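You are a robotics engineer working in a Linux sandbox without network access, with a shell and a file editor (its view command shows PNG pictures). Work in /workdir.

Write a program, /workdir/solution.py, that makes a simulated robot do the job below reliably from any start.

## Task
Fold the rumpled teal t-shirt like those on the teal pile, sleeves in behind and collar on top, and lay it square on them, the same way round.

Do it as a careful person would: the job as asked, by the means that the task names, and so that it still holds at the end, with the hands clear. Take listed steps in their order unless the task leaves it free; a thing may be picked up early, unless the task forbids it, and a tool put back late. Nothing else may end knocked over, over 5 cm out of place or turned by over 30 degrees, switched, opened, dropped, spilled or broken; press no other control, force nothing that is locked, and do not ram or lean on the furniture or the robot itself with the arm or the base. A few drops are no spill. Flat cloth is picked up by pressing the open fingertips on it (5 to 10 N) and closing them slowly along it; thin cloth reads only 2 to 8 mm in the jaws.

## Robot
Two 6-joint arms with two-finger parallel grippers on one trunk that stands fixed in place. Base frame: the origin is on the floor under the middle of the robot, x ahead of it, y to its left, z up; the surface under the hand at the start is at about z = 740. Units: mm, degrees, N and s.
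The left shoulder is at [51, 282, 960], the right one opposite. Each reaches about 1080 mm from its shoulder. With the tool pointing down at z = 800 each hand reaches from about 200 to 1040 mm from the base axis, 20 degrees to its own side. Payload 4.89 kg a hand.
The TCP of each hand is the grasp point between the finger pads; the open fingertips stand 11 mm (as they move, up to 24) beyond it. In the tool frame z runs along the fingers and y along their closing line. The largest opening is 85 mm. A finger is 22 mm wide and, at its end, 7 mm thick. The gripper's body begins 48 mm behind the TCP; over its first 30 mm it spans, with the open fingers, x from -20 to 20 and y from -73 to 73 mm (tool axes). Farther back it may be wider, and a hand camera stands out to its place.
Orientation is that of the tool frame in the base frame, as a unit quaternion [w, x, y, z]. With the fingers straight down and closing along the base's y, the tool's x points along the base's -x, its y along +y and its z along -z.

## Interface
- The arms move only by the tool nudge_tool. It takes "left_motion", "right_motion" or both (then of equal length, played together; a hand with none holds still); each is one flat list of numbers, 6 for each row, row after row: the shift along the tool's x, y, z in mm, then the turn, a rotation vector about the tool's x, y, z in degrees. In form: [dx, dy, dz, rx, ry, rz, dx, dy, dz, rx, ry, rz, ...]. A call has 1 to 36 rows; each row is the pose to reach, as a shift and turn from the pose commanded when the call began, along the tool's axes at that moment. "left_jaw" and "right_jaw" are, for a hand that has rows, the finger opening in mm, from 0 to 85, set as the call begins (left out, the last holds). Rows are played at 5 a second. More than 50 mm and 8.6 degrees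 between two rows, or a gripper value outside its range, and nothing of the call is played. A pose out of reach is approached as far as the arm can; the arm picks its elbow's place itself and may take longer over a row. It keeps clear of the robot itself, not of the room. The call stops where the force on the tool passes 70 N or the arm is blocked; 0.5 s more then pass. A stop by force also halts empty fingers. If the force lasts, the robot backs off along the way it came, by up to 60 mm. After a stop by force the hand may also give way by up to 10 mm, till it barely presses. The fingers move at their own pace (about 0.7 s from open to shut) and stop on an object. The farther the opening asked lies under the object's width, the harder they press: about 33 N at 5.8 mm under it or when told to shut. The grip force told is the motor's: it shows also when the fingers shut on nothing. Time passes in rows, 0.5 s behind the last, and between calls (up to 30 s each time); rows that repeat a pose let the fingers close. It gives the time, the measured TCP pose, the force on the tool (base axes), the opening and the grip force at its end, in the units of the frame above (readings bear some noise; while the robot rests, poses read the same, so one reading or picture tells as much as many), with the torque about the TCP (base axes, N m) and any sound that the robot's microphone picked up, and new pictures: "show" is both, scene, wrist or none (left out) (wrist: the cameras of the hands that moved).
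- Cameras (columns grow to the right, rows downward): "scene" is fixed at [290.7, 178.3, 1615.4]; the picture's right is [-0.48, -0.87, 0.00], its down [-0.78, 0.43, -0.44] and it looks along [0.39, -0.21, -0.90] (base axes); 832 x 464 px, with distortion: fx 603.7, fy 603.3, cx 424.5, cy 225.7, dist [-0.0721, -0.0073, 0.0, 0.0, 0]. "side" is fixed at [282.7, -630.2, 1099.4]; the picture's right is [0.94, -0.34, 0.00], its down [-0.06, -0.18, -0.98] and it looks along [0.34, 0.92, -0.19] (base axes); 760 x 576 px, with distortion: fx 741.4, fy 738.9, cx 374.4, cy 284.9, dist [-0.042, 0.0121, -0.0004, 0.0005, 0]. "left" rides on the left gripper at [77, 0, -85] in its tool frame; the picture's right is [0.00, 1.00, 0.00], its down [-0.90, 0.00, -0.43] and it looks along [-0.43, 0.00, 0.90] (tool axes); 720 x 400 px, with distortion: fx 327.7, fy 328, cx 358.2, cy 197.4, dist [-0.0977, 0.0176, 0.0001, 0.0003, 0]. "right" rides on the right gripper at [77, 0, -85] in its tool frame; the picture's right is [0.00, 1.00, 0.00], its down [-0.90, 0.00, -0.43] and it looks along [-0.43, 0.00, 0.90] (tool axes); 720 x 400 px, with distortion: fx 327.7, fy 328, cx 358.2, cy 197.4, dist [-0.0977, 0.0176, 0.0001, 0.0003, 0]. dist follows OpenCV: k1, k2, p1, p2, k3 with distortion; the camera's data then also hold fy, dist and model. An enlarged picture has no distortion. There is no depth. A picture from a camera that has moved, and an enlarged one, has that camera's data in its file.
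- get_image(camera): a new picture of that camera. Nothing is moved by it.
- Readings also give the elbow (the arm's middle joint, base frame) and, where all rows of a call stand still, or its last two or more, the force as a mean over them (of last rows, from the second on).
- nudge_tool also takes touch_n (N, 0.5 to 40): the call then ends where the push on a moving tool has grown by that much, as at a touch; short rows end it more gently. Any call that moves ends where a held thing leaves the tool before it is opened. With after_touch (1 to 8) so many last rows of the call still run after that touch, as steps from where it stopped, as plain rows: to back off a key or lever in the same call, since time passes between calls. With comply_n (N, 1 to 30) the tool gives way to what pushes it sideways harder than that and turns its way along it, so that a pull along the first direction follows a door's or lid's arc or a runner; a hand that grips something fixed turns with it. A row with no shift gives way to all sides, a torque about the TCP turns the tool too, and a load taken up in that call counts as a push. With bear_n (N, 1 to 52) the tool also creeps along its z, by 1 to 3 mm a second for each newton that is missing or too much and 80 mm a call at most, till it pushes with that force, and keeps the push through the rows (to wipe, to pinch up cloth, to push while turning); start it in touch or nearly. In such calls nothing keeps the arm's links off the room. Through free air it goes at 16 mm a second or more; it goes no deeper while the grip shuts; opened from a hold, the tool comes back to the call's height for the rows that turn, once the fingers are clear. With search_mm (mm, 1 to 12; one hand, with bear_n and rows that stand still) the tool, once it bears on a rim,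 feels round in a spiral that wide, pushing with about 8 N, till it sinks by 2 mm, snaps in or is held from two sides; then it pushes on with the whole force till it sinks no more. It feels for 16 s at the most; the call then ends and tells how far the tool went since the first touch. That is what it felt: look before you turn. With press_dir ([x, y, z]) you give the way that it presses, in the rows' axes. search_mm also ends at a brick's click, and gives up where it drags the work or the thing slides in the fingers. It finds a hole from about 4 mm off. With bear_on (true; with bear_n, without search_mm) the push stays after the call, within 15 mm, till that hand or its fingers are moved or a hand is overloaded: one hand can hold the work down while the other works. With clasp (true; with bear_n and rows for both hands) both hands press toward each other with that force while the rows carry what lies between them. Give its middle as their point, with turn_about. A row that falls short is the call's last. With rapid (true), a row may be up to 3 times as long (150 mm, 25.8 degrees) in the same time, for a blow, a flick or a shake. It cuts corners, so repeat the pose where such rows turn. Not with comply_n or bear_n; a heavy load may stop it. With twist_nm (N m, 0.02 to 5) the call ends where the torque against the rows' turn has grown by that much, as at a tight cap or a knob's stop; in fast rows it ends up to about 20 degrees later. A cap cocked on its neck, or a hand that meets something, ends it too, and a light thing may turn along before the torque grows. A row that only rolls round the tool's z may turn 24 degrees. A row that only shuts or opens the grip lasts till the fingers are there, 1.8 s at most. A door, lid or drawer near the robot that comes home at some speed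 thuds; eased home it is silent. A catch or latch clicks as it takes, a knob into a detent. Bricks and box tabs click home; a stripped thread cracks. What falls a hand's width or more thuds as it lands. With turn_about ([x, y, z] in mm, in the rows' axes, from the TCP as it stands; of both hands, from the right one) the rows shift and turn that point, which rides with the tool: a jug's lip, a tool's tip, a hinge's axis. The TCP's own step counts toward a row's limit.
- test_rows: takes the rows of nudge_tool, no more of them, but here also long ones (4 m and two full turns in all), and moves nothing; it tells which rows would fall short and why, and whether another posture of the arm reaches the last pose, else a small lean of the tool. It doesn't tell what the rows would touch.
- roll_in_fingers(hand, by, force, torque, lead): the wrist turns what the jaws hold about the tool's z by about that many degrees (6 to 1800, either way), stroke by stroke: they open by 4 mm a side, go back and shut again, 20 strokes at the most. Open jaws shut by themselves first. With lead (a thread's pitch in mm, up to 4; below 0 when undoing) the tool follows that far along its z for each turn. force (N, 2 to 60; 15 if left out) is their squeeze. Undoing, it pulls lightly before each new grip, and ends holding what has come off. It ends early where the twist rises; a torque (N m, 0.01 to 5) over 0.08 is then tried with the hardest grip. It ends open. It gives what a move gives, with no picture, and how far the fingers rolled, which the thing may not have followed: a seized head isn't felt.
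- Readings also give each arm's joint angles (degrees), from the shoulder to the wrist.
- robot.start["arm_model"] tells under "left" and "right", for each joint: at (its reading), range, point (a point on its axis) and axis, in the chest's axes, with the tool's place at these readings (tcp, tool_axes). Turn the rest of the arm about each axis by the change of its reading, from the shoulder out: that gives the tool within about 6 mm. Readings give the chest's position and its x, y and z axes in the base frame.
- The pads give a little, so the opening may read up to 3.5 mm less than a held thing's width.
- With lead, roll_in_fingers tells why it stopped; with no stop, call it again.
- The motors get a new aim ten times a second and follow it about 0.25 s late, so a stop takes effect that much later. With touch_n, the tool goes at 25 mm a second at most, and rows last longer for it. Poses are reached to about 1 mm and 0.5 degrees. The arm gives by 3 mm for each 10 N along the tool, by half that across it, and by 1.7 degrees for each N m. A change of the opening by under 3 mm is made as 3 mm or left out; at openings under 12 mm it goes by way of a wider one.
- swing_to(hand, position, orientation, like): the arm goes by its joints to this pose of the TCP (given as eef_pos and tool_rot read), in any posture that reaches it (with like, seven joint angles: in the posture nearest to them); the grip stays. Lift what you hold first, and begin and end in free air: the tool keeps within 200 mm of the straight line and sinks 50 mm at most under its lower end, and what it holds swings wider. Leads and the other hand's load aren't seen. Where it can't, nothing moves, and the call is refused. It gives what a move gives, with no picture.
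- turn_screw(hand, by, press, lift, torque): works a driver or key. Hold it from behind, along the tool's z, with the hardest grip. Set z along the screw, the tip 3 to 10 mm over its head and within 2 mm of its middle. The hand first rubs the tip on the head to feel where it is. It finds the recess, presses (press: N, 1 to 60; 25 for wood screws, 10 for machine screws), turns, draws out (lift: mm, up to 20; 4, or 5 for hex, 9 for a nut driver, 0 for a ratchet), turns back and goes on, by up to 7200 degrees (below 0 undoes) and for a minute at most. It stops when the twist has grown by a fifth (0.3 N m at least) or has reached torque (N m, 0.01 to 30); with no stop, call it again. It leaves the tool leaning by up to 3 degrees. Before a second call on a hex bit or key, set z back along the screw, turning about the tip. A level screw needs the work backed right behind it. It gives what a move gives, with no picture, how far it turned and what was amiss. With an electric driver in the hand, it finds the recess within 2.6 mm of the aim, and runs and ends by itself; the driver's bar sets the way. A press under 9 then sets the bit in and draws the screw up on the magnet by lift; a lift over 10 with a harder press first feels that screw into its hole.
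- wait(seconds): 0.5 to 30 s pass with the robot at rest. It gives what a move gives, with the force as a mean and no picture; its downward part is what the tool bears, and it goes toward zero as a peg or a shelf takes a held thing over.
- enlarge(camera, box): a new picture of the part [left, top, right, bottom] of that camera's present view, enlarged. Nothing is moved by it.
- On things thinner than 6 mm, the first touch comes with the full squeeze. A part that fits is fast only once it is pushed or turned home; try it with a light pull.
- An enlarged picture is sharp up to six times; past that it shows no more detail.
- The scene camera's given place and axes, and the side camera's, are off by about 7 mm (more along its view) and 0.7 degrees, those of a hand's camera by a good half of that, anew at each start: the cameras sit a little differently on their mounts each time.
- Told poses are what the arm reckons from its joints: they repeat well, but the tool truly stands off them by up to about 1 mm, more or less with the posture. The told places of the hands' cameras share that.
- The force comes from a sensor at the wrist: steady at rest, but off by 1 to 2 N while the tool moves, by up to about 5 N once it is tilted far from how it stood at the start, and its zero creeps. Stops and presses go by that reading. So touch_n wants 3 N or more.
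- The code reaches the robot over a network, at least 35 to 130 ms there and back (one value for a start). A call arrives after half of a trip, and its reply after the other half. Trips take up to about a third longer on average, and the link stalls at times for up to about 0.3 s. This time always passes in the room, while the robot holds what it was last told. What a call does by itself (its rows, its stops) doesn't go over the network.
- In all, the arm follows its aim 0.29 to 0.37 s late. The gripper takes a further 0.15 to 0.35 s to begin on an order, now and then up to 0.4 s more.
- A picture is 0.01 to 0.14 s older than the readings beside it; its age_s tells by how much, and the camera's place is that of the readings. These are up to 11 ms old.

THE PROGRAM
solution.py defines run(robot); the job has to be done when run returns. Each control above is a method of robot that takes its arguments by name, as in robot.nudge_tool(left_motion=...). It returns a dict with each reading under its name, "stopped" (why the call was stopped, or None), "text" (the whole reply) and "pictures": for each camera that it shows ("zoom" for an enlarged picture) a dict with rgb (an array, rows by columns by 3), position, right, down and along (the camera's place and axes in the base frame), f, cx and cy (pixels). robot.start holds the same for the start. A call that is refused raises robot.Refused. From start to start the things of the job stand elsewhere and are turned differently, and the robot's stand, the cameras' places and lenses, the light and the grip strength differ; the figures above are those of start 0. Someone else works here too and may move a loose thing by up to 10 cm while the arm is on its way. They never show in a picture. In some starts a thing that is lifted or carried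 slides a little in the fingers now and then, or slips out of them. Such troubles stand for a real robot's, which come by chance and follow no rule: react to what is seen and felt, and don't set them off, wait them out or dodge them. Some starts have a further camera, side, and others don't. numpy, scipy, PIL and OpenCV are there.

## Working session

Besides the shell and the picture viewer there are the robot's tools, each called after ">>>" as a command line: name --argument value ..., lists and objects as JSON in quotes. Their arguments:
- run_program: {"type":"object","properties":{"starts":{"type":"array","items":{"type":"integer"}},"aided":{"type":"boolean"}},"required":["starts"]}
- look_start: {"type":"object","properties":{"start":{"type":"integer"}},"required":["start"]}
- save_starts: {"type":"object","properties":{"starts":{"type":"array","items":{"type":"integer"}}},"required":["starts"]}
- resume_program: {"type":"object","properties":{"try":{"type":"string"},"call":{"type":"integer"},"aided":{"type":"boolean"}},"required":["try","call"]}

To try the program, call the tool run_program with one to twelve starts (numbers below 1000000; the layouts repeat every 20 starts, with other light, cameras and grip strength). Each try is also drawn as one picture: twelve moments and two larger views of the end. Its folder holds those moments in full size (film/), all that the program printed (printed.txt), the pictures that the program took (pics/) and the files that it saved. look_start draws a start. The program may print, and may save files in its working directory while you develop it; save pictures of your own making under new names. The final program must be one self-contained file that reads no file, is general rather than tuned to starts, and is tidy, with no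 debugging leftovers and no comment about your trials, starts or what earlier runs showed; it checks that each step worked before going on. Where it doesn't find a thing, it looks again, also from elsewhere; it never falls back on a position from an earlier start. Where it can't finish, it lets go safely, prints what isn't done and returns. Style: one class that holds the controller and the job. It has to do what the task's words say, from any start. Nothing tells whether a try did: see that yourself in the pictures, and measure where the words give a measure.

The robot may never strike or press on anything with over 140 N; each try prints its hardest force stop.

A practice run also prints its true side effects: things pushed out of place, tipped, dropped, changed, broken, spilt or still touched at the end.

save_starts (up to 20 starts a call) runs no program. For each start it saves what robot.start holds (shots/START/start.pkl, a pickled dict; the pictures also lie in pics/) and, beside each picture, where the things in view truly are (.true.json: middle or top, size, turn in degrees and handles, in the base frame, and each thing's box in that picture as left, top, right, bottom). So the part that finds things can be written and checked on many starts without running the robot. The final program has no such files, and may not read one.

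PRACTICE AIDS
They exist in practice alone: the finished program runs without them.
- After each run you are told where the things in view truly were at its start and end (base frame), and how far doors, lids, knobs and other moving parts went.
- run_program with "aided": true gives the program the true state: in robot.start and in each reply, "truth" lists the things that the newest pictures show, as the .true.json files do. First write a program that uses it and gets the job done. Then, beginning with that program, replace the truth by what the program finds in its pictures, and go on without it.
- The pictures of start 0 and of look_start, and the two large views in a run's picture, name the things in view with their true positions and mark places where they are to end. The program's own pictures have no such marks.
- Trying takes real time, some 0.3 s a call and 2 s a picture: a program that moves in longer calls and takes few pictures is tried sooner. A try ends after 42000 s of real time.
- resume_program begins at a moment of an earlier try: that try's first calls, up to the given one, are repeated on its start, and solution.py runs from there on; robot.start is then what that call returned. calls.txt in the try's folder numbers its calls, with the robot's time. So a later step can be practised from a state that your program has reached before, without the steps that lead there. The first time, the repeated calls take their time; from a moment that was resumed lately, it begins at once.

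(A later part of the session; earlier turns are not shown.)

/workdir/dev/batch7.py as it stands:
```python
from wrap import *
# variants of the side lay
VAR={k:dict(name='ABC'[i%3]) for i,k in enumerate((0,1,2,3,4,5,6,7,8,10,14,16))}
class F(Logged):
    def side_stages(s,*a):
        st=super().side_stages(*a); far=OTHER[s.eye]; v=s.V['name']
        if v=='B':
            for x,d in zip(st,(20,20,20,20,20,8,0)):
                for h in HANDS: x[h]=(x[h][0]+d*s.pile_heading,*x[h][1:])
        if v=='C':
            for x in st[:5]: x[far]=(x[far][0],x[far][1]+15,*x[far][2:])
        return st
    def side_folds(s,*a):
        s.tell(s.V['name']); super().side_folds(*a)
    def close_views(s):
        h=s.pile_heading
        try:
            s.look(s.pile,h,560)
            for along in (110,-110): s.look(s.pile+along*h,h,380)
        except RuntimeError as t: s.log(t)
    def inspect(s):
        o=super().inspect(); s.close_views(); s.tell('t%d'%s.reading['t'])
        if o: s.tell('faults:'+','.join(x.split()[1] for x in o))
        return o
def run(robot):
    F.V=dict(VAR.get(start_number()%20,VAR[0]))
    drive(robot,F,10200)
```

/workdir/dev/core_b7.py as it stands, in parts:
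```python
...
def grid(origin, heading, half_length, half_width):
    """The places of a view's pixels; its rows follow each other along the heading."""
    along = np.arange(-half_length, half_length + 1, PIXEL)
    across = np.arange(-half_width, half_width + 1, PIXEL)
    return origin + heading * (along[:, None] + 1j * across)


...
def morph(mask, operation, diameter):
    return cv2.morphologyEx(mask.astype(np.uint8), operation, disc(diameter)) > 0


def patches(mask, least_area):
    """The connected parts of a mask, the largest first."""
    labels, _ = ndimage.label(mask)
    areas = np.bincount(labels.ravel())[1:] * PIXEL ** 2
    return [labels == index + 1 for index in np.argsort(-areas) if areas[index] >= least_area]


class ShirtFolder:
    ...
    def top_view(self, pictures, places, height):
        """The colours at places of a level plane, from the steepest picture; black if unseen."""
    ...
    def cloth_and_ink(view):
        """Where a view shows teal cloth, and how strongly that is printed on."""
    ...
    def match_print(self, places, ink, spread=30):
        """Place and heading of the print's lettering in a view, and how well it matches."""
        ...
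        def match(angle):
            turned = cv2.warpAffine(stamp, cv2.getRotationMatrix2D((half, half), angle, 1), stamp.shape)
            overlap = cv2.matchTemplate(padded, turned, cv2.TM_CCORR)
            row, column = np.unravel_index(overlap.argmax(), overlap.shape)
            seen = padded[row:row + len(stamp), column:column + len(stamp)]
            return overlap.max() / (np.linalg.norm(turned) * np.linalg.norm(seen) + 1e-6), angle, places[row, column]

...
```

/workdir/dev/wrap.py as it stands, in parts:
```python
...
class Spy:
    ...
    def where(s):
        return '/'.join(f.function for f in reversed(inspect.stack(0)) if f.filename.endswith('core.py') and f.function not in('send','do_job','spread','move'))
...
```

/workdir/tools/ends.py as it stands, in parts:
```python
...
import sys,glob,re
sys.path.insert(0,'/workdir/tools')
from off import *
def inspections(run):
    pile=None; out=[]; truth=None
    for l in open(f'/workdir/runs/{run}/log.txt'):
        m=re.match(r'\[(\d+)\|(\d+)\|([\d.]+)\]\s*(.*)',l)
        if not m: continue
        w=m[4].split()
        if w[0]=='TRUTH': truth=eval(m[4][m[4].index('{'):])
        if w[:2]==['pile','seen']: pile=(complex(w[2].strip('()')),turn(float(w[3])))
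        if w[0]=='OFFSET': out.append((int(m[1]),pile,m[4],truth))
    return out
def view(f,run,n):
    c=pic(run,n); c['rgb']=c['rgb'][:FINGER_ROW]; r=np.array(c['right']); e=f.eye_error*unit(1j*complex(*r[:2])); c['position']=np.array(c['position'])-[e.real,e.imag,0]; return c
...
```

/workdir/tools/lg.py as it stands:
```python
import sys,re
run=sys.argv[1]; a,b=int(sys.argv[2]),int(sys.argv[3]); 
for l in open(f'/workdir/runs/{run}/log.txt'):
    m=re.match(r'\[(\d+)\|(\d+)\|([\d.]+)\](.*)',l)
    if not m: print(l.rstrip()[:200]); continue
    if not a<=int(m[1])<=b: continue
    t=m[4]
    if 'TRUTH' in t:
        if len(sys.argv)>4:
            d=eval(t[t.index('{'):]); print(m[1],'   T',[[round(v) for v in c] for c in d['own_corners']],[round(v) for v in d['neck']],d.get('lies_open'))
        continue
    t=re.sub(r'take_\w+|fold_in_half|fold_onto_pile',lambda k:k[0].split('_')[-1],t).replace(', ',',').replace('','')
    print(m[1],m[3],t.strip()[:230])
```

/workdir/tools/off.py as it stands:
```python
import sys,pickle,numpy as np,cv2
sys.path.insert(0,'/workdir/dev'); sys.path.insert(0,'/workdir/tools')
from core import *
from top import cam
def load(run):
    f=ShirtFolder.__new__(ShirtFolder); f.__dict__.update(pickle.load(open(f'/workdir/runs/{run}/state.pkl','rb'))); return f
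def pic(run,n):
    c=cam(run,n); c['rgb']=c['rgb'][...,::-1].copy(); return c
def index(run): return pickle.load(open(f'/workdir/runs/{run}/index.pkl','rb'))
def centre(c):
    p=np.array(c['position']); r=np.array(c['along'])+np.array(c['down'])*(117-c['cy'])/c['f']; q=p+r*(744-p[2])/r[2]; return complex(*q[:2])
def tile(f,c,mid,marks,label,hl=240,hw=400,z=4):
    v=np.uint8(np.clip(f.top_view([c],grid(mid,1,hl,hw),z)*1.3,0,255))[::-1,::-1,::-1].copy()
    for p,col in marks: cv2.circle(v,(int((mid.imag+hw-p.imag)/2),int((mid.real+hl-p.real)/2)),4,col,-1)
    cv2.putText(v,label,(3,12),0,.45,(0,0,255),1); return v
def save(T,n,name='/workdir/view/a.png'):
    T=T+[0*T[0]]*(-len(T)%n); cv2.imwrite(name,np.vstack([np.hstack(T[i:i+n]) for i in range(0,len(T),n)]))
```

View /workdir/view/a.png

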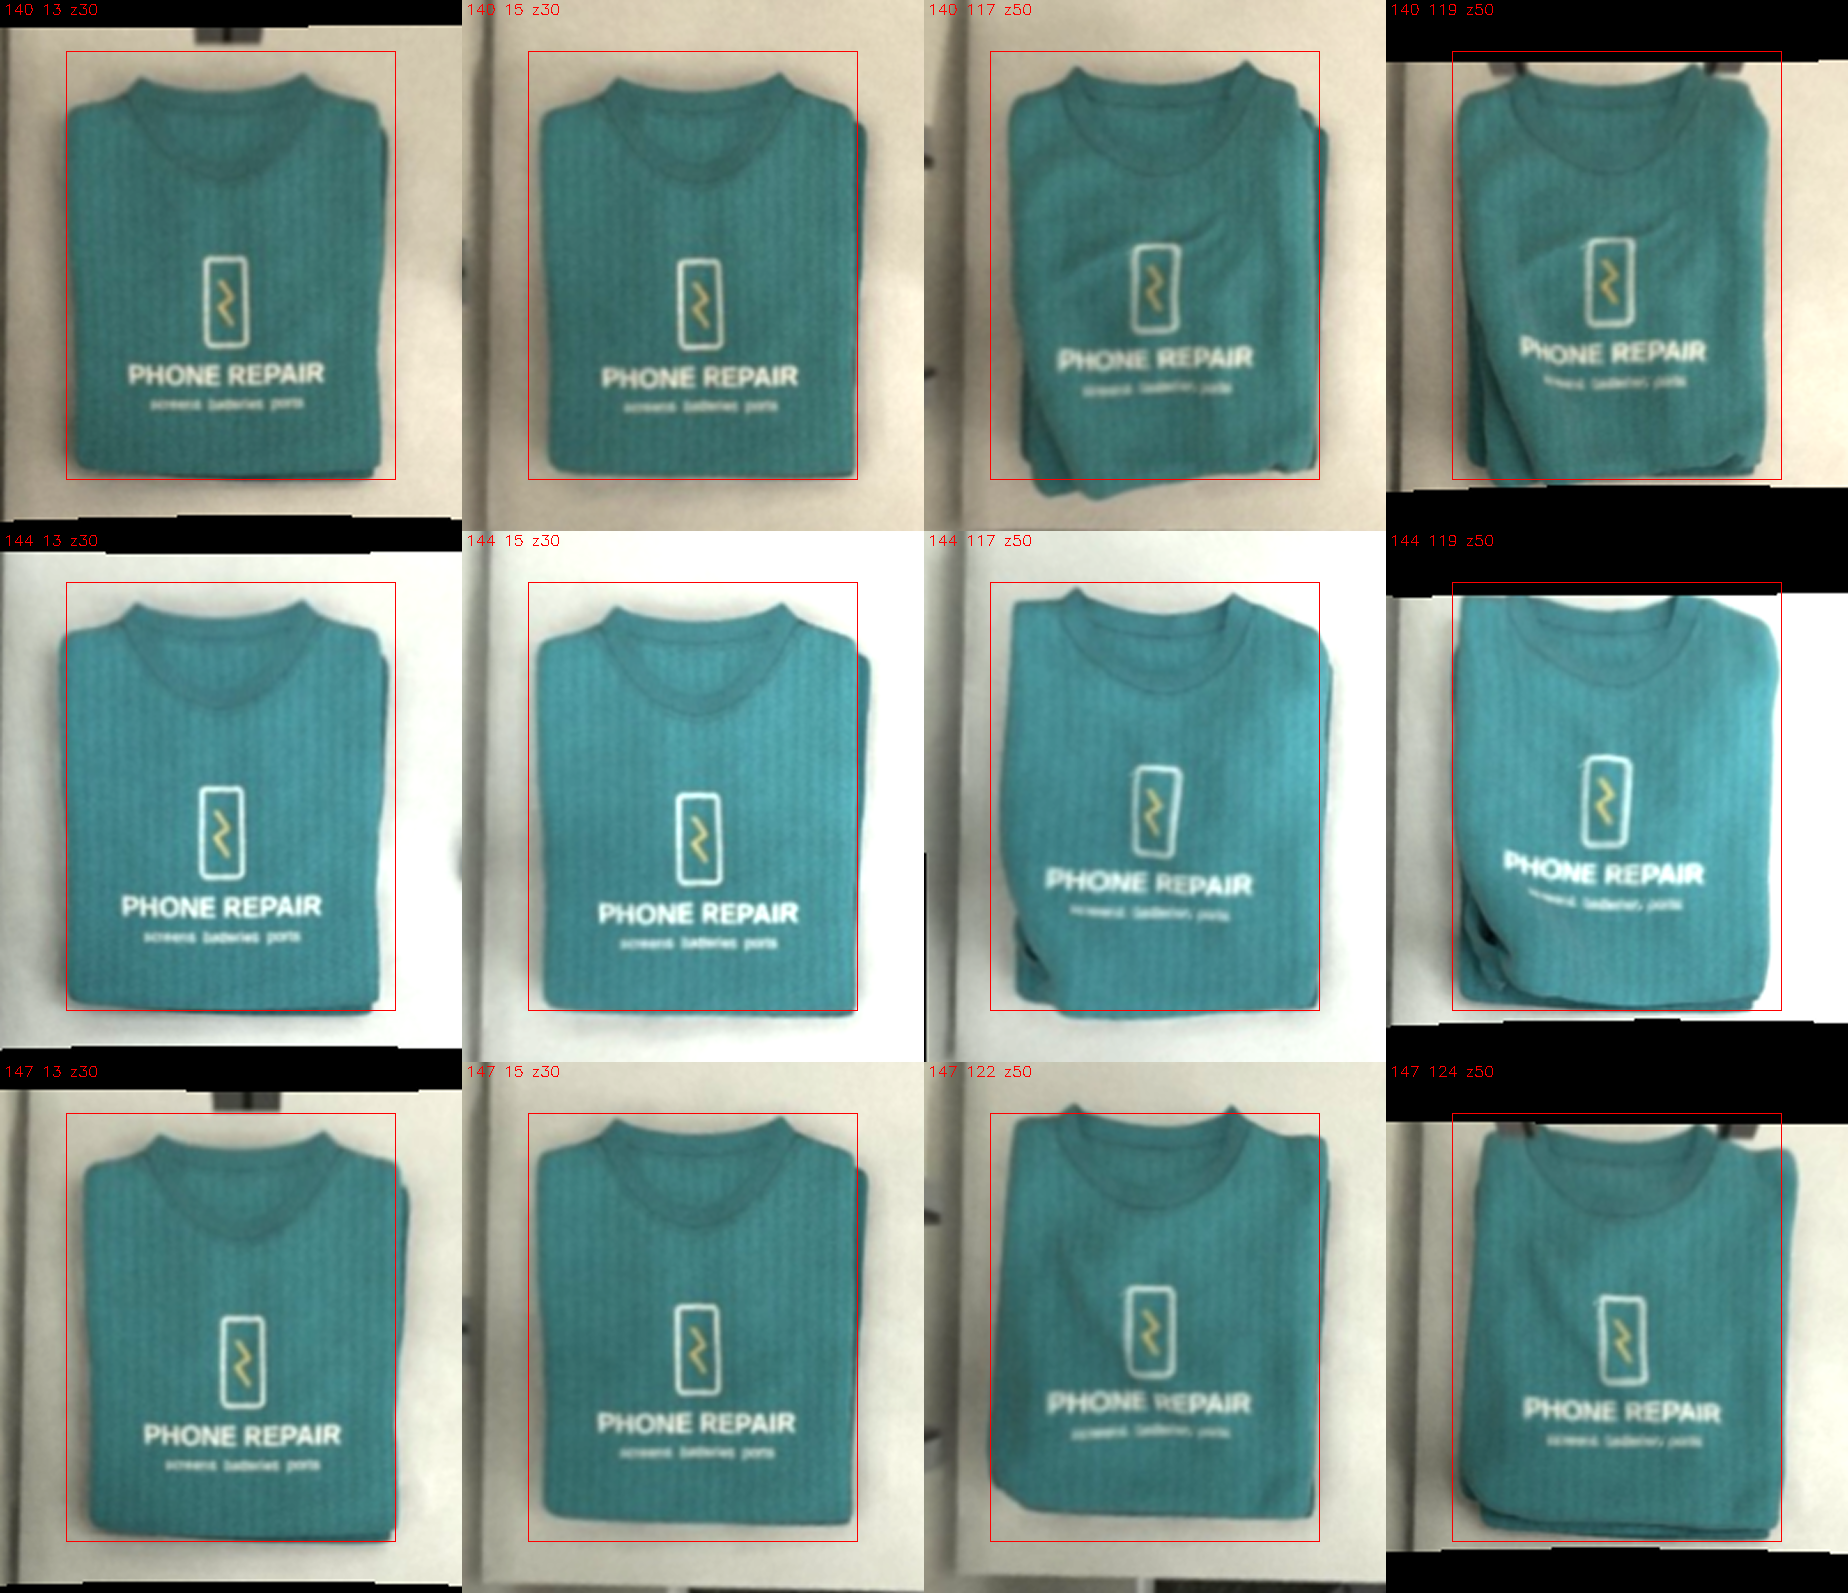

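```bash
cd /workdir; cat > tools/insp.py <<'E'
import sys,glob
sys.path.insert(0,'/workdir/tools')
from ends import *
for d in sorted(sum((glob.glob('/workdir/runs/'+a) for a in sys.argv[1:]),[])):
    run=d.split('/')[-1]; f=load(run)
    for n,(P,E),t,truth in inspections(run):
        f.pile,f.pile_heading=P,E; places=grid(P,E,260,220); v=f.top_view([view(f,run,n)],places,f.pile_top+22)
        cloth,ink=f.cloth_and_ink(v); cloth=patches(morph(cloth,cv2.MORPH_OPEN,8),0)[0]; L,h,sc=f.match_print(places,ink)
        loc=(places-P)/E; o=[]
        for side in (1j,-1j,-1,1):
            x=np.where(cloth,(loc/side).real,np.nan); ax=1 if side.imag else 0; e=np.nanmax(x[cloth.any(1)] if ax else x[:,cloth.any(0)],ax); o.append('%4d/%2d'%(abs(np.median(e)),e.max()-np.median(e)))
        g=np.log(v[...,1]+4); m=morph(cloth&~morph(ink>.05,cv2.MORPH_DILATE,14),cv2.MORPH_ERODE,10)&(loc.real<60); w=np.float32(m)
        bl=lambda s:cv2.GaussianBlur(g*w,(0,0),s)/(cv2.GaussianBlur(w,(0,0),s)+1e-6); dg=abs(bl(2)-bl(8))[m]
        q=(L-P)/E
        print(run,'far near fold collar',*o,'sc %.2f tilt %4.1f let %4d %3d'%(sc,np.angle(h/E,deg=True),q.real,q.imag),'crease %.3f %.3f'%(np.sqrt((dg**2).mean()),np.percentile(dg,99)),round(f.pile_length/2),round(f.pile_width/2))
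E
python3 tools/insp.py '011_*' '012_*' '013_*' 2>&1 | grep -v Warn
```

```text
011_start100 far near fold collar  133/44  148/ 8  155/ 8  165/14 sc 0.92 tilt  1.0 let  -36  -9 crease 0.041 0.122 179 142
011_start101 far near fold collar  130/22  132/ 8  174/20  156/13 sc 0.82 tilt  7.5 let  -50  14 crease 0.036 0.106 180 143
011_start102 far near fold collar  128/16  152/ 4  175/16  156/12 sc 0.96 tilt  1.0 let  -51  -7 crease 0.028 0.074 179 142
011_start103 far near fold collar  117/12  153/14  196/17  143/14 sc 0.90 tilt  6.5 let  -78 -13 crease 0.039 0.115 183 144
011_start107 far near fold collar  119/16  150/ 2  163/ 4  160/26 sc 0.91 tilt  2.0 let  -45  -6 crease 0.045 0.142 178 141
011_start108 far near fold collar  120/12  160/ 4  193/16  146/12 sc 0.85 tilt  2.0 let  -61 -21 crease 0.045 0.152 180 143
011_start110 far near fold collar  111/14  160/ 4  179/13  160/14 sc 0.91 tilt  4.0 let  -33 -16 crease 0.030 0.096 179 142
011_start113 far near fold collar  134/18  139/ 4  188/ 8  139/16 sc 0.89 tilt  4.0 let  -75  -4 crease 0.031 0.097 178 140
011_start114 far near fold collar  122/24  154/ 2  182/ 2  144/12 sc 0.80 tilt  4.0 let  -61 -10 crease 0.046 0.119 181 144
011_start117 far near fold collar  130/12  134/ 6  171/10  156/14 sc 0.81 tilt  7.0 let  -43   9 crease 0.039 0.119 181 143
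012_start122 far near fold collar  142/ 4  124/11  176/ 2  154/15 sc 0.93 tilt -1.0 let  -77   8 crease 0.083 0.348 177 141
012_start124 far near fold collar  137/ 4  144/ 4  170/ 8  163/14 sc 0.92 tilt  5.5 let  -72  -5 crease 0.084 0.331 183 145
012_start133 far near fold collar  155/ 2  131/12  168/12  164/18 sc 0.87 tilt  4.0 let  -57  -3 crease 0.078 0.231 179 142
012_start137 far near fold collar  130/ 6  136/ 6  163/19  161/16 sc 0.91 tilt  4.5 let  -56 -12 crease 0.078 0.246 178 142
013_start140 far near fold collar  112/ 6  139/ 8  176/16  157/14 sc 0.97 tilt  1.0 let  -73  -3 crease 0.043 0.121 174 138
013_start141 far near fold collar  116/28  146/ 4  160/ 2  176/14 sc 0.92 tilt -1.5 let  -43  -9 crease 0.037 0.117 178 141
013_start143 far near fold collar  130/ 8  138/ 4  182/32  150/18 sc 0.90 tilt  4.5 let  -65   8 crease 0.035 0.118 176 139
013_start144 far near fold collar  121/ 8  141/10  180/ 6  162/16 sc 0.95 tilt -2.5 let  -70   3 crease 0.030 0.103 180 142
013_start145 far near fold collar  120/10  150/ 8  153/20  175/14 sc 0.88 tilt  2.5 let  -53  -9 crease 0.035 0.090 178 141
013_start146 far near fold collar  130/12  144/ 2  188/ 8  154/20 sc 0.90 tilt  5.0 let  -61  -7 crease 0.038 0.105 180 144
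013_start147 far near fold collar  130/10  138/ 8  156/ 2  175/12 sc 0.95 tilt  0.5 let  -59   3 crease 0.030 0.085 177 140
013_start148 far near fold collar  127/10  135/ 6  172/14  161/16 sc 0.89 tilt  2.0 let  -65   8 crease 0.039 0.097 179 141
013_start150 far near fold collar  133/ 6  130/10  188/12  144/23 sc 0.92 tilt  2.0 let  -49   8 crease 0.030 0.091 176 139
013_start154 far near fold collar  140/10  144/ 4  168/10  166/29 sc 0.93 tilt -0.5 let  -33  -3 crease 0.026 0.085 182 144
013_start156 far near fold collar  117/24  153/ 8  181/24  153/14 sc 0.76 tilt 11.5 let  -71 -12 crease 0.043 0.121 177 140
```

```bash
cd /workdir; python3 - <<'E'
import re,collections,glob
A=collections.defaultdict(lambda:[0,0,0]); runs=['140','144','145','147','148','150']
for r in runs:
    lr=lt=0
    for l in open(f'runs/013_start{r}/log.txt'):
        m=re.match(r'\[(\d+)\|(\d+)\|([\d.]+)\] (\S*) L\[',l)
        if not m: continue
        k=m[4].replace('attempt/',''); k='survey' if k.startswith('survey') else 'pinch/shift' if k.endswith('pinch/shift') else 'pinch' if k.endswith('pinch') else k.split('/')[-1]
        a=A[k]; a[0]+=1; a[1]+=int(m[2])-lr; a[2]+=float(m[3])-lt; lr,lt=int(m[2]),float(m[3])
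for k,a in sorted(A.items(),key=lambda x:-x[1][1]): print('%-18s n %.1f real %5.0f robot %5.1f'%(k,*[x/len(runs) for x in a]))
E
python3 tools/lg.py 013_start147 15 60 | grep -v "^[0-9]* [0-9.]* [a-zA-Z]* " | sed 's/attempt\///' | cut -c1-130
```

```text
pinch/shift        n 7.7 real  1496 robot  25.4
pull_taut          n 18.8 real  1463 robot  31.9
lay                n 4.0 real   565 robot  14.5
release            n 6.0 real   548 robot  13.5
pinch              n 12.0 real   494 robot  19.3
fold_onto_pile     n 2.0 real   487 robot   8.9
take_tail          n 2.0 real   423 robot   7.1
view_end           n 3.0 real   315 robot   6.3
fold_in_half       n 1.2 real   288 robot   5.9
take_corners       n 4.0 real   237 robot   7.2
turn_face_up       n 1.0 real   143 robot   3.9
survey             n 12.0 real   138 robot  30.7
look               n 8.0 real    91 robot  19.7
take_heap          n 1.0 real     6 robot   1.2
try_to             n 1.0 real     5 robot   1.4
16 32.8 heap/look L[524,28,1275] F[0,0,-1] w0.0 R[390,-497,1160] F[1,0,0] w85.3
18 33.9 heap L[524,28,1275] F[0,0,0] w0.0 R[390,-497,1160] F[0,-1,0] w85.3
19 35.4 heap/corners L[449,13,995] F[0,1,1] w40.0 R[390,-497,1159] F[0,0,0] w85.3
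20 37.2 heap/corners/pinch L[454,18,833] F[0,1,0] w40.0 R[390,-497,1159] F[0,0,0] w85.3
21 38.5 heap/corners/pinch L[454,18,763] F[-2,1,2] w40.0 R[390,-497,1159] F[0,0,0] w85.3
22 39.5 heap/corners/pinch/shift L[454,18,762] F[-2,2,6] w40.0 R[390,-497,1159] F[0,0,0] w85.3
23 45.2 heap/corners/pinch/shift L[454,18,764] F[-1,2,11] w4.3 R[390,-497,1159] F[0,0,0] w85.3
24 48.6 tail L[445,-265,1566] F[-1,1,-2] w4.3 R[390,-498,1160] F[0,0,0] w85.3
25 52.5 tail L[950,98,1221] F[0,1,-2] w4.1 R[390,-498,1160] F[0,-1,0] w85.3
28 54.5 tail/view_end L[950,97,1222] F[0,1,-1] w4.1 R[532,-128,1234] F[0,-1,0] w40.0
29 56.6 tail/second/corners L[950,97,1221] F[0,1,-2] w4.1 R[668,-187,995] F[0,0,0] w40.3
30 57.9 tail/second/corners/pinch L[950,97,1221] F[0,2,-2] w4.1 R[693,-189,833] F[0,0,0] w40.0
31 59.2 tail/second/corners/pinch L[950,97,1221] F[0,1,-2] w4.1 R[693,-189,764] F[0,-1,5] w40.3
32 64.9 tail/second/corners/pinch/shift L[950,97,1221] F[-1,1,-2] w4.1 R[693,-188,766] F[0,1,9] w3.5
33 69.6 lay_out/pull_taut L[475,193,1460] F[0,0,-1] w4.1 R[488,-377,1459] F[1,0,-1] w3.2
34 70.8 lay_out/pull_taut L[474,218,1460] F[1,0,-1] w4.1 R[482,-403,1459] F[0,0,-1] w3.2
35 71.7 lay_out/pull_taut L[474,242,1459] F[0,0,-1] w4.1 R[482,-429,1460] F[0,0,0] w3.2
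36 72.6 lay_out/pull_taut L[474,267,1460] F[1,-1,0] w4.1 R[483,-453,1460] F[0,0,-1] w3.2
37 73.5 lay_out/pull_taut L[472,292,1460] F[0,-2,-1] w4.1 R[483,-477,1460] F[0,2,-1] w3.5
38 74.5 lay_out/pull_taut L[473,317,1461] F[0,-3,-1] w4.3 R[483,-502,1461] F[0,4,0] w3.5
41 78.3 lay_out/lay L[907,137,890] F[1,0,0] w4.1 R[911,-311,888] F[0,0,0] w3.2
44 80.4 lay_out/release L[904,138,959] F[0,0,0] w44.7 R[911,-311,888] F[0,-1,0] w3.2
45 82.4 lay_out/see_end/view_end L[540,-75,1238] F[1,0,0] w39.7 R[910,-310,888] F[0,0,0] w3.2
46 84.0 lay_out/second/corners L[612,73,994] F[0,0,0] w39.7 R[910,-310,888] F[0,0,0] w3.2
47 85.1 lay_out/second/corners/pinch L[626,68,832] F[1,1,0] w39.7 R[910,-310,888] F[0,0,0] w3.2
48 86.5 lay_out/second/corners/pinch L[627,68,765] F[0,1,7] w40.0 R[910,-310,888] F[0,0,0] w3.2
49 92.2 lay_out/second/corners/pinch/shift L[627,68,766] F[2,0,9] w3.5 R[910,-310,888] F[0,0,0] w3.2
50 96.0 lay_out/pull_taut L[476,138,1456] F[0,0,-1] w3.5 R[481,-324,1460] F[0,0,0] w3.2
51 97.0 lay_out/pull_taut L[474,164,1460] F[1,0,-1] w3.5 R[482,-350,1459] F[0,0,-1] w3.2
52 97.9 lay_out/pull_taut L[474,189,1460] F[0,0,-1] w3.5 R[480,-373,1460] F[0,0,-1] w3.2
53 98.8 lay_out/pull_taut L[475,213,1460] F[0,-1,0] w3.5 R[483,-399,1460] F[0,1,0] w3.2
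54 99.8 lay_out/pull_taut L[474,238,1460] F[0,-1,-1] w3.5 R[482,-424,1459] F[0,1,-1] w3.2
55 100.7 lay_out/pull_taut L[473,263,1460] F[0,-3,-1] w4.1 R[483,-449,1460] F[0,3,-1] w3.5
56 102.3 lay_out/pull_taut L[474,287,1459] F[0,-8,-2] w3.5 R[483,-472,1460] F[0,8,-1] w4.1
59 105.8 lay_out/lay L[905,142,888] F[0,0,0] w3.2 R[914,-318,890] F[0,-1,0] w3.2
```

```bash
cd /workdir; ls; ls dev tools; wc -l dev/core.py; cat solution.py
```

```text
dev
pics
runs
shots
solution.py
start0
tools
view
dev:
__pycache__
batch1.py
batch2.py
batch3.py
batch4.py
batch5.py
batch6.py
batch7.py
core.py
core_b2.py
core_b3.py
core_b4.py
core_b5.py
core_b6.py
core_b7.py
lib0.py
mock.py
mock0.py
mockrun.py
replay.py
wrap.py
wrap_b4.py

tools:
boxes.py
close.py
colours.py
colours2.py
ed.py
ends.py
extent.py
finals.py
folds.py
geo.py
halves.py
hang.py
hangs.py
hem.py
hems2.py
insp.py
lays.py
lg.py
m3.py
maps.py
off.py
profile.py
regrips.py
sheet.py
tails.py
taut.py
top.py
vs.py
1082 dev/core.py
import sys
sys.path.insert(0,'/workdir/dev')
from batch7 import run
```

```bash
cd /workdir; sed -n 1,400p dev/core.py
```

```text
"""Folds a rumpled t-shirt like those on a pile and lays it on them.

The hands go from corner to corner of the shirt, stretching it and laying it out, until
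its shoulders lie flat. It is folded in half by the shoulders, lifted along one side fold
and laid on the pile so that both sides turn in behind.

Places on the table are complex numbers, x + iy in the base frame, and headings are
unit complex numbers. Heights count from the table top. A hand's stop is a tuple
(place, height, facing, lean): its camera looks along facing, its jaws close across
that, and its fingers lean from the plumb line toward lean by abs(lean) degrees.
"""
import cv2
import numpy as np
from scipy import ndimage
from scipy.spatial.transform import Rotation

HANDS = ('left', 'right')
SIDE = {'left': 1, 'right': -1}
OTHER = {'left': 'right', 'right': 'left'}

# The arms.
ROW_TIME = 0.2
TOOL_LENGTH, WRIST_OFFSET, WRIST_LINK = 242, 134, 100
STRETCH_LIMIT = 792
REACH = 1055
ROLL_LIMIT = 160
FINGERS_DOWN = Rotation.from_euler('y', 180, degrees=True)
PINCH_FORCE = 8
GIVE = 0.3                      # mm for each newton along the tool

# The pictures.
PIXEL = 2                       # mm, in views from above
CAMERA = (77, 0, -85)           # in the tool frame
FINGER_ROW = 234                # the fingers fill a hand's picture below this row
VIEW_MIDDLE = 13                # degrees from the tool's axis to the middle of the rest

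# The shirt; its shoulder line is given as (across, along) from the print's lettering.
SHOULDER_LINE = ((0, 226), (78, 242), (120, 228), (160, 211), (200, 186))
SHOULDER_GRIP = (120, 196)      # least and greatest distance from the middle line
COLLAR = (205, 262)             # least and greatest distance from the lettering
GRIP_TO_COLLAR, GRIP_TO_HEM = 49, 616
HEM_HOLD = 376                  # from the lettering to where a pinch still takes in the hem
FOUR_PLIES = 6.4                # in the jaws
HEM_SPAN = 515                  # grips that lie nearer together may be those of the hem
OPENING = 40

# The ways on which one hand trails the shirt, as (distance along the heading, height),
# the second for a shirt that hangs short, and about where its other end then lies.
TRAIL, LOW_TRAIL, TAIL = ((-620, 830), (0, 480)), ((-560, 560), (0, 170)), -470
# The ways on which two hands lay it out, from where its lower end comes to lie.
LAY = ((-70, 560), (250, 280), (360, 150))
LONG_LAY = ((-70, 720), (320, 330), (400, 150))

WORK_DEPTH = 410                # the work stays this near the pile's middle, along its heading
PINCH_ROOM = 70                 # free table round a hand that reaches down
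CAMERA_ROOM = 60                # and so much more on the side of its camera
WRIST_ROOM = 220                # between two grips, for hands that lean alike
SIDE_REACH = 1070               # from a shoulder, for a hand that leans across the pile
EASY_SHORTFALL = 20             # a pile that is farther out of reach is drawn nearer
LONG_SLIDE = 200                # and past this, little room is left beside it
LAST_ATTEMPT, LAST_STEP = 400, 620      # s


def unit(vector):
    return np.exp(1j * np.angle(vector))


def turn(degrees):
    return np.exp(1j * np.radians(degrees))


def tool_axes(yaw, lean):
    """The orientation of a hand that is turned by yaw degrees and then leant."""
    return (Rotation.from_rotvec(np.stack([lean.imag, -lean.real, 0 * yaw], -1), degrees=True)
            * Rotation.from_rotvec(np.stack([0 * yaw, 0 * yaw, yaw], -1), degrees=True) * FINGERS_DOWN)


def toward(direction, wanted):
    """A direction or its opposite, whichever lies nearer to the one wanted."""
    return direction if (wanted / direction).real >= 0 else -direction


def rectangle(back, front, half_width):
    """Points round a rectangle that lies along the real axis."""
    return np.array([along + 1j * across for along in np.linspace(back, front, 4)
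                     for across in np.linspace(-half_width, half_width, 4)])


def grid(origin, heading, half_length, half_width):
    """The places of a view's pixels; its rows follow each other along the heading."""
    along = np.arange(-half_length, half_length + 1, PIXEL)
    across = np.arange(-half_width, half_width + 1, PIXEL)
    return origin + heading * (along[:, None] + 1j * across)


def disc(diameter):
    size = 2 * int(diameter / PIXEL / 2) + 1
    return cv2.getStructuringElement(cv2.MORPH_ELLIPSE, (size, size))


def morph(mask, operation, diameter):
    return cv2.morphologyEx(mask.astype(np.uint8), operation, disc(diameter)) > 0


def patches(mask, least_area):
    """The connected parts of a mask, the largest first."""
    labels, _ = ndimage.label(mask)
    areas = np.bincount(labels.ravel())[1:] * PIXEL ** 2
    return [labels == index + 1 for index in np.argsort(-areas) if areas[index] >= least_area]


class ShirtFolder:
    """The controller of both arms, and the job."""

    def __init__(self, robot):
        self.robot = robot
        self.reading = robot.start
        self.shoulder = {hand: complex(*robot.start['arm_model'][hand]['point'][0][:2]) for hand in HANDS}
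        self.shoulder_z = robot.start['chest position'][2]
        self.table = 740.0
        self.floor_plan = grid(700, 1, 600, 1100)
        self.clearance = None
        self.work_side = None
        self.work_middle = 0j
        self.eye = None
        self.eye_error = 0
        self.pile = None
        self.pile_home = None
        self.pile_heading = None
        self.pile_length = None
        self.pile_width = None
        self.pile_top = 40.0
        self.pile_print = None
        self.stamp = None
        self.shirt = None
        self.collar = max(COLLAR)
        self.grips = []
        self.crosswise = False
        self.setbacks = 0

    @property
    def away(self):
        """The direction across the pile, away from the free table."""
        return -1j * self.work_side * self.pile_heading

    # ------------------------------------------------------------------ arms

    def stop_of(self, hand):
        """The stop at which a hand stands."""
        x, y, z = self.reading[hand + '_eef_pos']
        axes = self.axes_of(hand)
        fingers = axes.apply([0, 0, 1])
        lean = np.degrees(np.arccos(np.clip(-fingers[2], -1, 1))) * unit(complex(*fingers[:2]))
        upright = Rotation.from_rotvec([-lean.imag, lean.real, 0], degrees=True) * axes
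        return complex(x, y), z - self.table, complex(*upright.apply([-1, 0, 0])[:2]), lean

    def axes_of(self, hand):
        return Rotation.from_quat(np.roll(self.reading[hand + '_tool_rot'], -1))

    def stretch(self, hand, place, height, lean):
        """How far from its shoulder the forearm has to end."""
        tilt = np.radians(abs(lean))
        level, down = np.sin(tilt) * unit(lean), np.cos(tilt)
        wrist = place - TOOL_LENGTH * level - self.shoulder[hand]
        rise = self.table + height + TOOL_LENGTH * down - self.shoulder_z
        out = np.sqrt(np.maximum(abs(wrist) ** 2 - WRIST_OFFSET ** 2, 1))
        ahead = (level / unit(wrist / (out - 1j * SIDE[hand] * WRIST_OFFSET))).real
        link = WRIST_LINK / np.hypot(ahead, down)
        return np.hypot(out - link * down, rise - link * ahead)

    def outward(self, hand, place):
        return unit(place - self.shoulder[hand])

    def trace(self, hand, stops, at):
        """Positions and orientations along stops; the hand leans outward where it must."""
        keys = []
        for place, height, facing, lean in stops:
            outward = self.outward(hand, place)
            roll = np.clip(np.angle(facing / outward, deg=True), -ROLL_LIMIT, ROLL_LIMIT)
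            keys.append((place, height, np.angle(outward, deg=True) + roll, lean))
        place, height, yaw, lean = (np.interp(at, np.arange(len(keys)), column) for column in zip(*keys))
        leans = lean[:, None] + np.arange(100) * self.outward(hand, place)[:, None]
        stretch = self.stretch(hand, place[:, None], height[:, None], leans)
        lean = leans[np.arange(len(at)), np.maximum(stretch, STRETCH_LIMIT).argmin(1)]
        return np.c_[place.real, place.imag, self.table + height], tool_axes(yaw, lean)

    def rows_to(self, hand, positions, axes):
        undo = self.axes_of(hand).inv()
        return np.c_[undo.apply(positions - self.reading[hand + '_eef_pos']), (undo * axes).as_rotvec(degrees=True)]

    def send(self, rows, jaws=None, **options):
        """Plays rows. A lost grip or a blocked arm is a RuntimeError."""
        for hand, motion in rows.items():
            options[hand + '_motion'] = np.round(motion, 2).ravel().tolist()
        for hand, opening in (jaws or {}).items():
            options[hand + '_jaw'] = opening
        try:
            self.reading = self.robot.nudge_tool(**options)
        except self.robot.Refused as refusal:
            raise RuntimeError(refusal) from refusal
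        if self.reading['stopped'] and 'touch_n' not in options:
            raise RuntimeError(self.reading['stopped'])
        return {hand: dict(picture, rgb=picture['rgb'][:FINGER_ROW])
                for hand, picture in (self.reading.get('pictures') or {}).items()}

    def move(self, *stages, speed=550, ramp=0.0, rest=0, **options):
        """Takes the hands through stages, each a dict of stops, and returns any pictures."""
        stops = {hand: [self.stop_of(hand)] for hand in HANDS if any(hand in stage for stage in stages)}
        for stage in stages:
            for hand, way in stops.items():
                way.append(stage.get(hand, way[-1]))
        fine = np.linspace(0, len(stages), 16 * len(stages) + 1)
        seconds = np.full(len(fine) - 1, 1e-4)
        for hand, way in stops.items():
            positions, axes = self.trace(hand, way, fine)
            turned = np.degrees((axes[:-1].inv() * axes[1:]).magnitude())
            seconds = np.max([seconds, np.linalg.norm(np.diff(positions, axis=0), axis=1) / speed, turned / 90], 0)
        clock = np.r_[0, np.cumsum(seconds)]
        pace = np.ones(int(np.ceil(clock[-1] / ROW_TIME)))
        pace = np.convolve(pace, np.ones(1 + round(ramp / ROW_TIME)))
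        at = np.interp(np.cumsum(np.r_[pace, np.zeros(rest)]) / pace.sum() * clock[-1], clock, fine)
        while len(at):
            aims = {hand: self.trace(hand, way, at[:36]) for hand, way in stops.items()}
            pictures = self.send({hand: self.rows_to(hand, *aim) for hand, aim in aims.items()}, rapid=True, **options)
            # A row that falls short ends the call; the way goes on from there if little is missing.
            missing = np.max([np.linalg.norm(aim[0] - self.reading[hand + '_eef_pos'], axis=1) for hand, aim in aims.items()], 0)
            if self.reading['stopped'] or missing.min() > 35:
                break
            at = at[len(missing) if missing[-1] < missing.min() + 5 else missing.argmin() + 1:]
        for hand, way in stops.items():
            place, height = self.stop_of(hand)[:2]
            if np.hypot(abs(place - way[-1][0]), height - way[-1][1]) > 35:
                raise RuntimeError(f'the {hand} hand fell short')
        return pictures

    def shift(self, shifts, stay=0, **options):
        """Shifts hands by (across the table, up) from where they were told to be."""
        rows = {}
        for hand, (level, up) in shifts.items():
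            row = np.r_[self.axes_of(hand).inv().apply([level.real, level.imag, up]), 0, 0, 0]
            rows[hand] = [row] * (1 + stay)
        return self.send(rows, **options)

    def push(self, hand):
        return self.reading[hand + '_contact_force'][2]

    def parking(self, hand):
        aside = max(360, SIDE[hand] * self.work_middle.imag + 400)
        return complex(390, SIDE[hand] * aside), 420, 1, 0

    def nearer_hand(self, place):
        return min(HANDS, key=lambda hand: abs(place - self.shoulder[hand]))

    def feel_height(self, place, guess):
        """The height of a surface, by a light touch of the shut fingers."""
        hand = self.nearer_hand(place)
        facing = self.outward(hand, place)
        self.move({hand: (place, 200, facing, 0), OTHER[hand]: self.parking(OTHER[hand])},
                  {hand: (place, guess + 65, facing, 0)}, jaws={hand: 0})
        down = self.axes_of(hand).inv().apply([0, 0, -2.4])
        self.send({hand: [np.r_[down * step, 0, 0, 0] for step in range(1, 37)]}, touch_n=4)
        if not self.reading['stopped']:
            raise RuntimeError('no surface was felt where one was seen')
        _, height, _, lean = self.stop_of(hand)
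        self.move({hand: (place, 200, facing, 0)})
        return height - self.tip_depth(0, lean)

    @staticmethod
    def tip_depth(opening, lean):
        """How far the fingertips end below the grasp point."""
        tilt = np.radians(abs(lean))
        return np.interp(opening, (20, 40, 60, 85), (24, 22.6, 18.8, 11)) * np.cos(tilt) + 11 * np.sin(tilt)

    def pinch_stop(self, hand, place, facing, opening, level):
        """The stop with both fingertips on a level, which leans only about their line."""
        outward = self.outward(hand, place)
        for facing in (facing, unit(toward(facing, outward) + outward), outward):
            leans = np.arange(0, 36, 2) * toward(facing, outward)
            fits = self.stretch(hand, place, level + 25, leans) < STRETCH_LIMIT - 4
            if fits.any():
                lean = leans[fits.argmax()]
                return place, level + self.tip_depth(opening, lean), facing, lean
        raise RuntimeError('the shirt lies out of reach')

    def pinch(self, grips, opening=OPENING, level=0):
        """Presses open fingertips on the cloth at each (place, facing) and shuts them."""
        stops = {hand: self.pinch_stop(hand, *grip, opening, level) for hand, grip in grips.items()}
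        self.move({hand: (place, height + 70, facing, lean) for hand, (place, height, facing, lean) in stops.items()},
                  jaws=dict.fromkeys(stops, opening))
        unloaded = {hand: self.push(hand) for hand in stops}
        self.move(stops, speed=200, ramp=0.2)
        for _ in range(3):
            missing = {hand: PINCH_FORCE - (self.push(hand) - unloaded[hand]) for hand in stops}
            shifts = {hand: (0, -GIVE * lack) for hand, lack in missing.items() if not -8 < lack < 3.5}
            if not shifts:
                break
            self.shift(shifts)
        shifts = dict.fromkeys(stops, (0, 0))
        if len(stops) == 2:
            # Jaws that shut along the line between the hands would stretch the cloth.
            for hand, (place, _, facing, _) in stops.items():
                inward = unit(stops[OTHER[hand]][0] - place)
                if abs((inward / facing).imag) > 0.7:
                    shifts[hand] = (inward * opening * 0.3, 0)
        self.shift(shifts, stay=int(any(level for level, _ in shifts.values())), jaws=dict.fromkeys(stops, 0))
        self.grips = [hand for hand in self.grips if hand not in stops] + list(stops)

    def holders(self):
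        """The hands that hold cloth, the older grip first."""
        return [hand for hand in self.grips if self.reading[hand + '_grip_width'] > 0.3]

    def check_grip(self, *hands):
        for hand in hands:
            if hand not in self.holders():
                raise RuntimeError(f'the {hand} hand holds no cloth')

    def release(self, *hands, opening=45):
        """Opens the jaws and draws the fingers back along their own length."""
        self.grips = [hand for hand in self.grips if hand not in hands]
        self.send({hand: [[0] * 6, [0, 0, -25, 0, 0, 0], [0, 0, -70, 0, 0, 0]] for hand in hands},
                  jaws=dict.fromkeys(hands, opening))

    def hoist(self, goal, via=0.5):
        """Stages that lift two hands to their goal, turning the line between them."""
        start = {hand: self.stop_of(hand) for hand in HANDS}
        middles, spans, angles = [], [], []
        for stops in (start, goal):
            line = stops['left'][0] - stops['right'][0]
            middles.append(stops['right'][0] + line / 2)
            spans.append(np.hypot(abs(line), stops['left'][1] - stops['right'][1]))
            angles.append(np.angle(line / 1j, deg=True))
        stages = []
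        for part in np.linspace(0, 1, 9)[1:]:
            risen = min(1, part / via * (2 - part / via)) if part < via else 1
            moved = part ** 2 * (3 - 2 * part)
            middle, span, angle = (pair[0] + (pair[1] - pair[0]) * moved for pair in (middles, spans, angles))
            heights = {hand: start[hand][1] + (goal[hand][1] - start[hand][1]) * risen for hand in HANDS}
            half = np.sqrt(span ** 2 - (heights['left'] - heights['right']) ** 2) / 2
            stage = {}
            for hand in HANDS:
                rolls = [np.angle(stops[hand][2] / self.outward(hand, stops[hand][0]), deg=True) for stops in (start, goal)]
                place = middle + SIDE[hand] * half * 1j * turn(angle)
                facing = self.outward(hand, place) * turn(rolls[0] + (rolls[1] - rolls[0]) * moved)
                stage[hand] = (place, heights[hand], facing, start[hand][3] + (goal[hand][3] - start[hand][3]) * moved)
            stages.append(stage)
        return [*map(self.drawn_in, stages[:-1]), goal]

    def drawn_in(self, stage):
        """A stage of two hands, shifted toward the robot till both can reach it."""
        farther = max(HANDS, key=lambda hand: self.distance(hand, *stage[hand][:2]))
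        excess = max(self.distance(farther, *stage[farther][:2]) - REACH, 0)
        back = 1.15 * excess * self.outward(farther, stage[farther][0])
        return {hand: (place - back, *rest) for hand, (place, *rest) in stage.items()}

    def held_span(self):
        return np.linalg.norm(np.subtract(self.reading['left_eef_pos'], self.reading['right_eef_pos']))

    def tension(self):
        """How hard the cloth draws the hands together."""
        line = np.subtract(self.reading['left_eef_pos'], self.reading['right_eef_pos']) / self.held_span()
        return np.subtract(self.reading['right_contact_force'], self.reading['left_contact_force']) @ line / 2

    def distance(self, hand, place, height):
        return np.hypot(abs(place - self.shoulder[hand]), self.table + height - self.shoulder_z)

    def overreach(self, hand, place, height):
        """By how much a place is too far for a hand, or too near the robot."""
        radius = abs(place - self.shoulder[hand])
        far = self.distance(hand, place, height) - 1010 if height else radius - 890
        return np.max([far, 330 - np.minimum(radius, place.real), self.overshoot(place)], 0)

    def overshoot(self, place):
        """By how much a hand at a place would be too far back on the table."""
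        return np.maximum(((place - self.pile) / self.pile_heading).real + 40 - WORK_DEPTH, 0)

    # ---------------------------------------------------------------- seeing

    def vantage(self, hand, target, height, facing=None):
        """The stop from which a hand's camera, at that height, sees a target most steeply."""
        outward = self.outward(hand, target)
        facing = outward if facing is None else facing
        for lean in np.arange(0, 43, 3) * outward:
            axes = tool_axes(np.angle(facing, deg=True), lean)
            sight = axes.apply([-np.tan(np.radians(VIEW_MIDDLE)), 0, 1])
            x, y, above = sight * height / sight[2] - axes.apply(CAMERA)
            stop = target + complex(x, y), above, facing, lean
            if self.stretch(hand, stop[0], above, lean) < STRETCH_LIMIT:
                break
        return stop

    def look(self, target, facing=None, height=620):
        """A picture from above, by the hand nearest the pile, with both hands empty."""
        stop = self.vantage(self.eye, target, height, facing)
        self.move({self.eye: stop, OTHER[self.eye]: self.parking(OTHER[self.eye])}, rest=2)
        picture = self.robot.get_image(camera=self.eye)['pictures'][self.eye]
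        error = self.eye_error * stop[2]
        position = np.subtract(picture['position'], [error.real, error.imag, 0])
        return [dict(picture, position=position, rgb=picture['rgb'][:FINGER_ROW])]

    def top_view(self, pictures, places, height):
```

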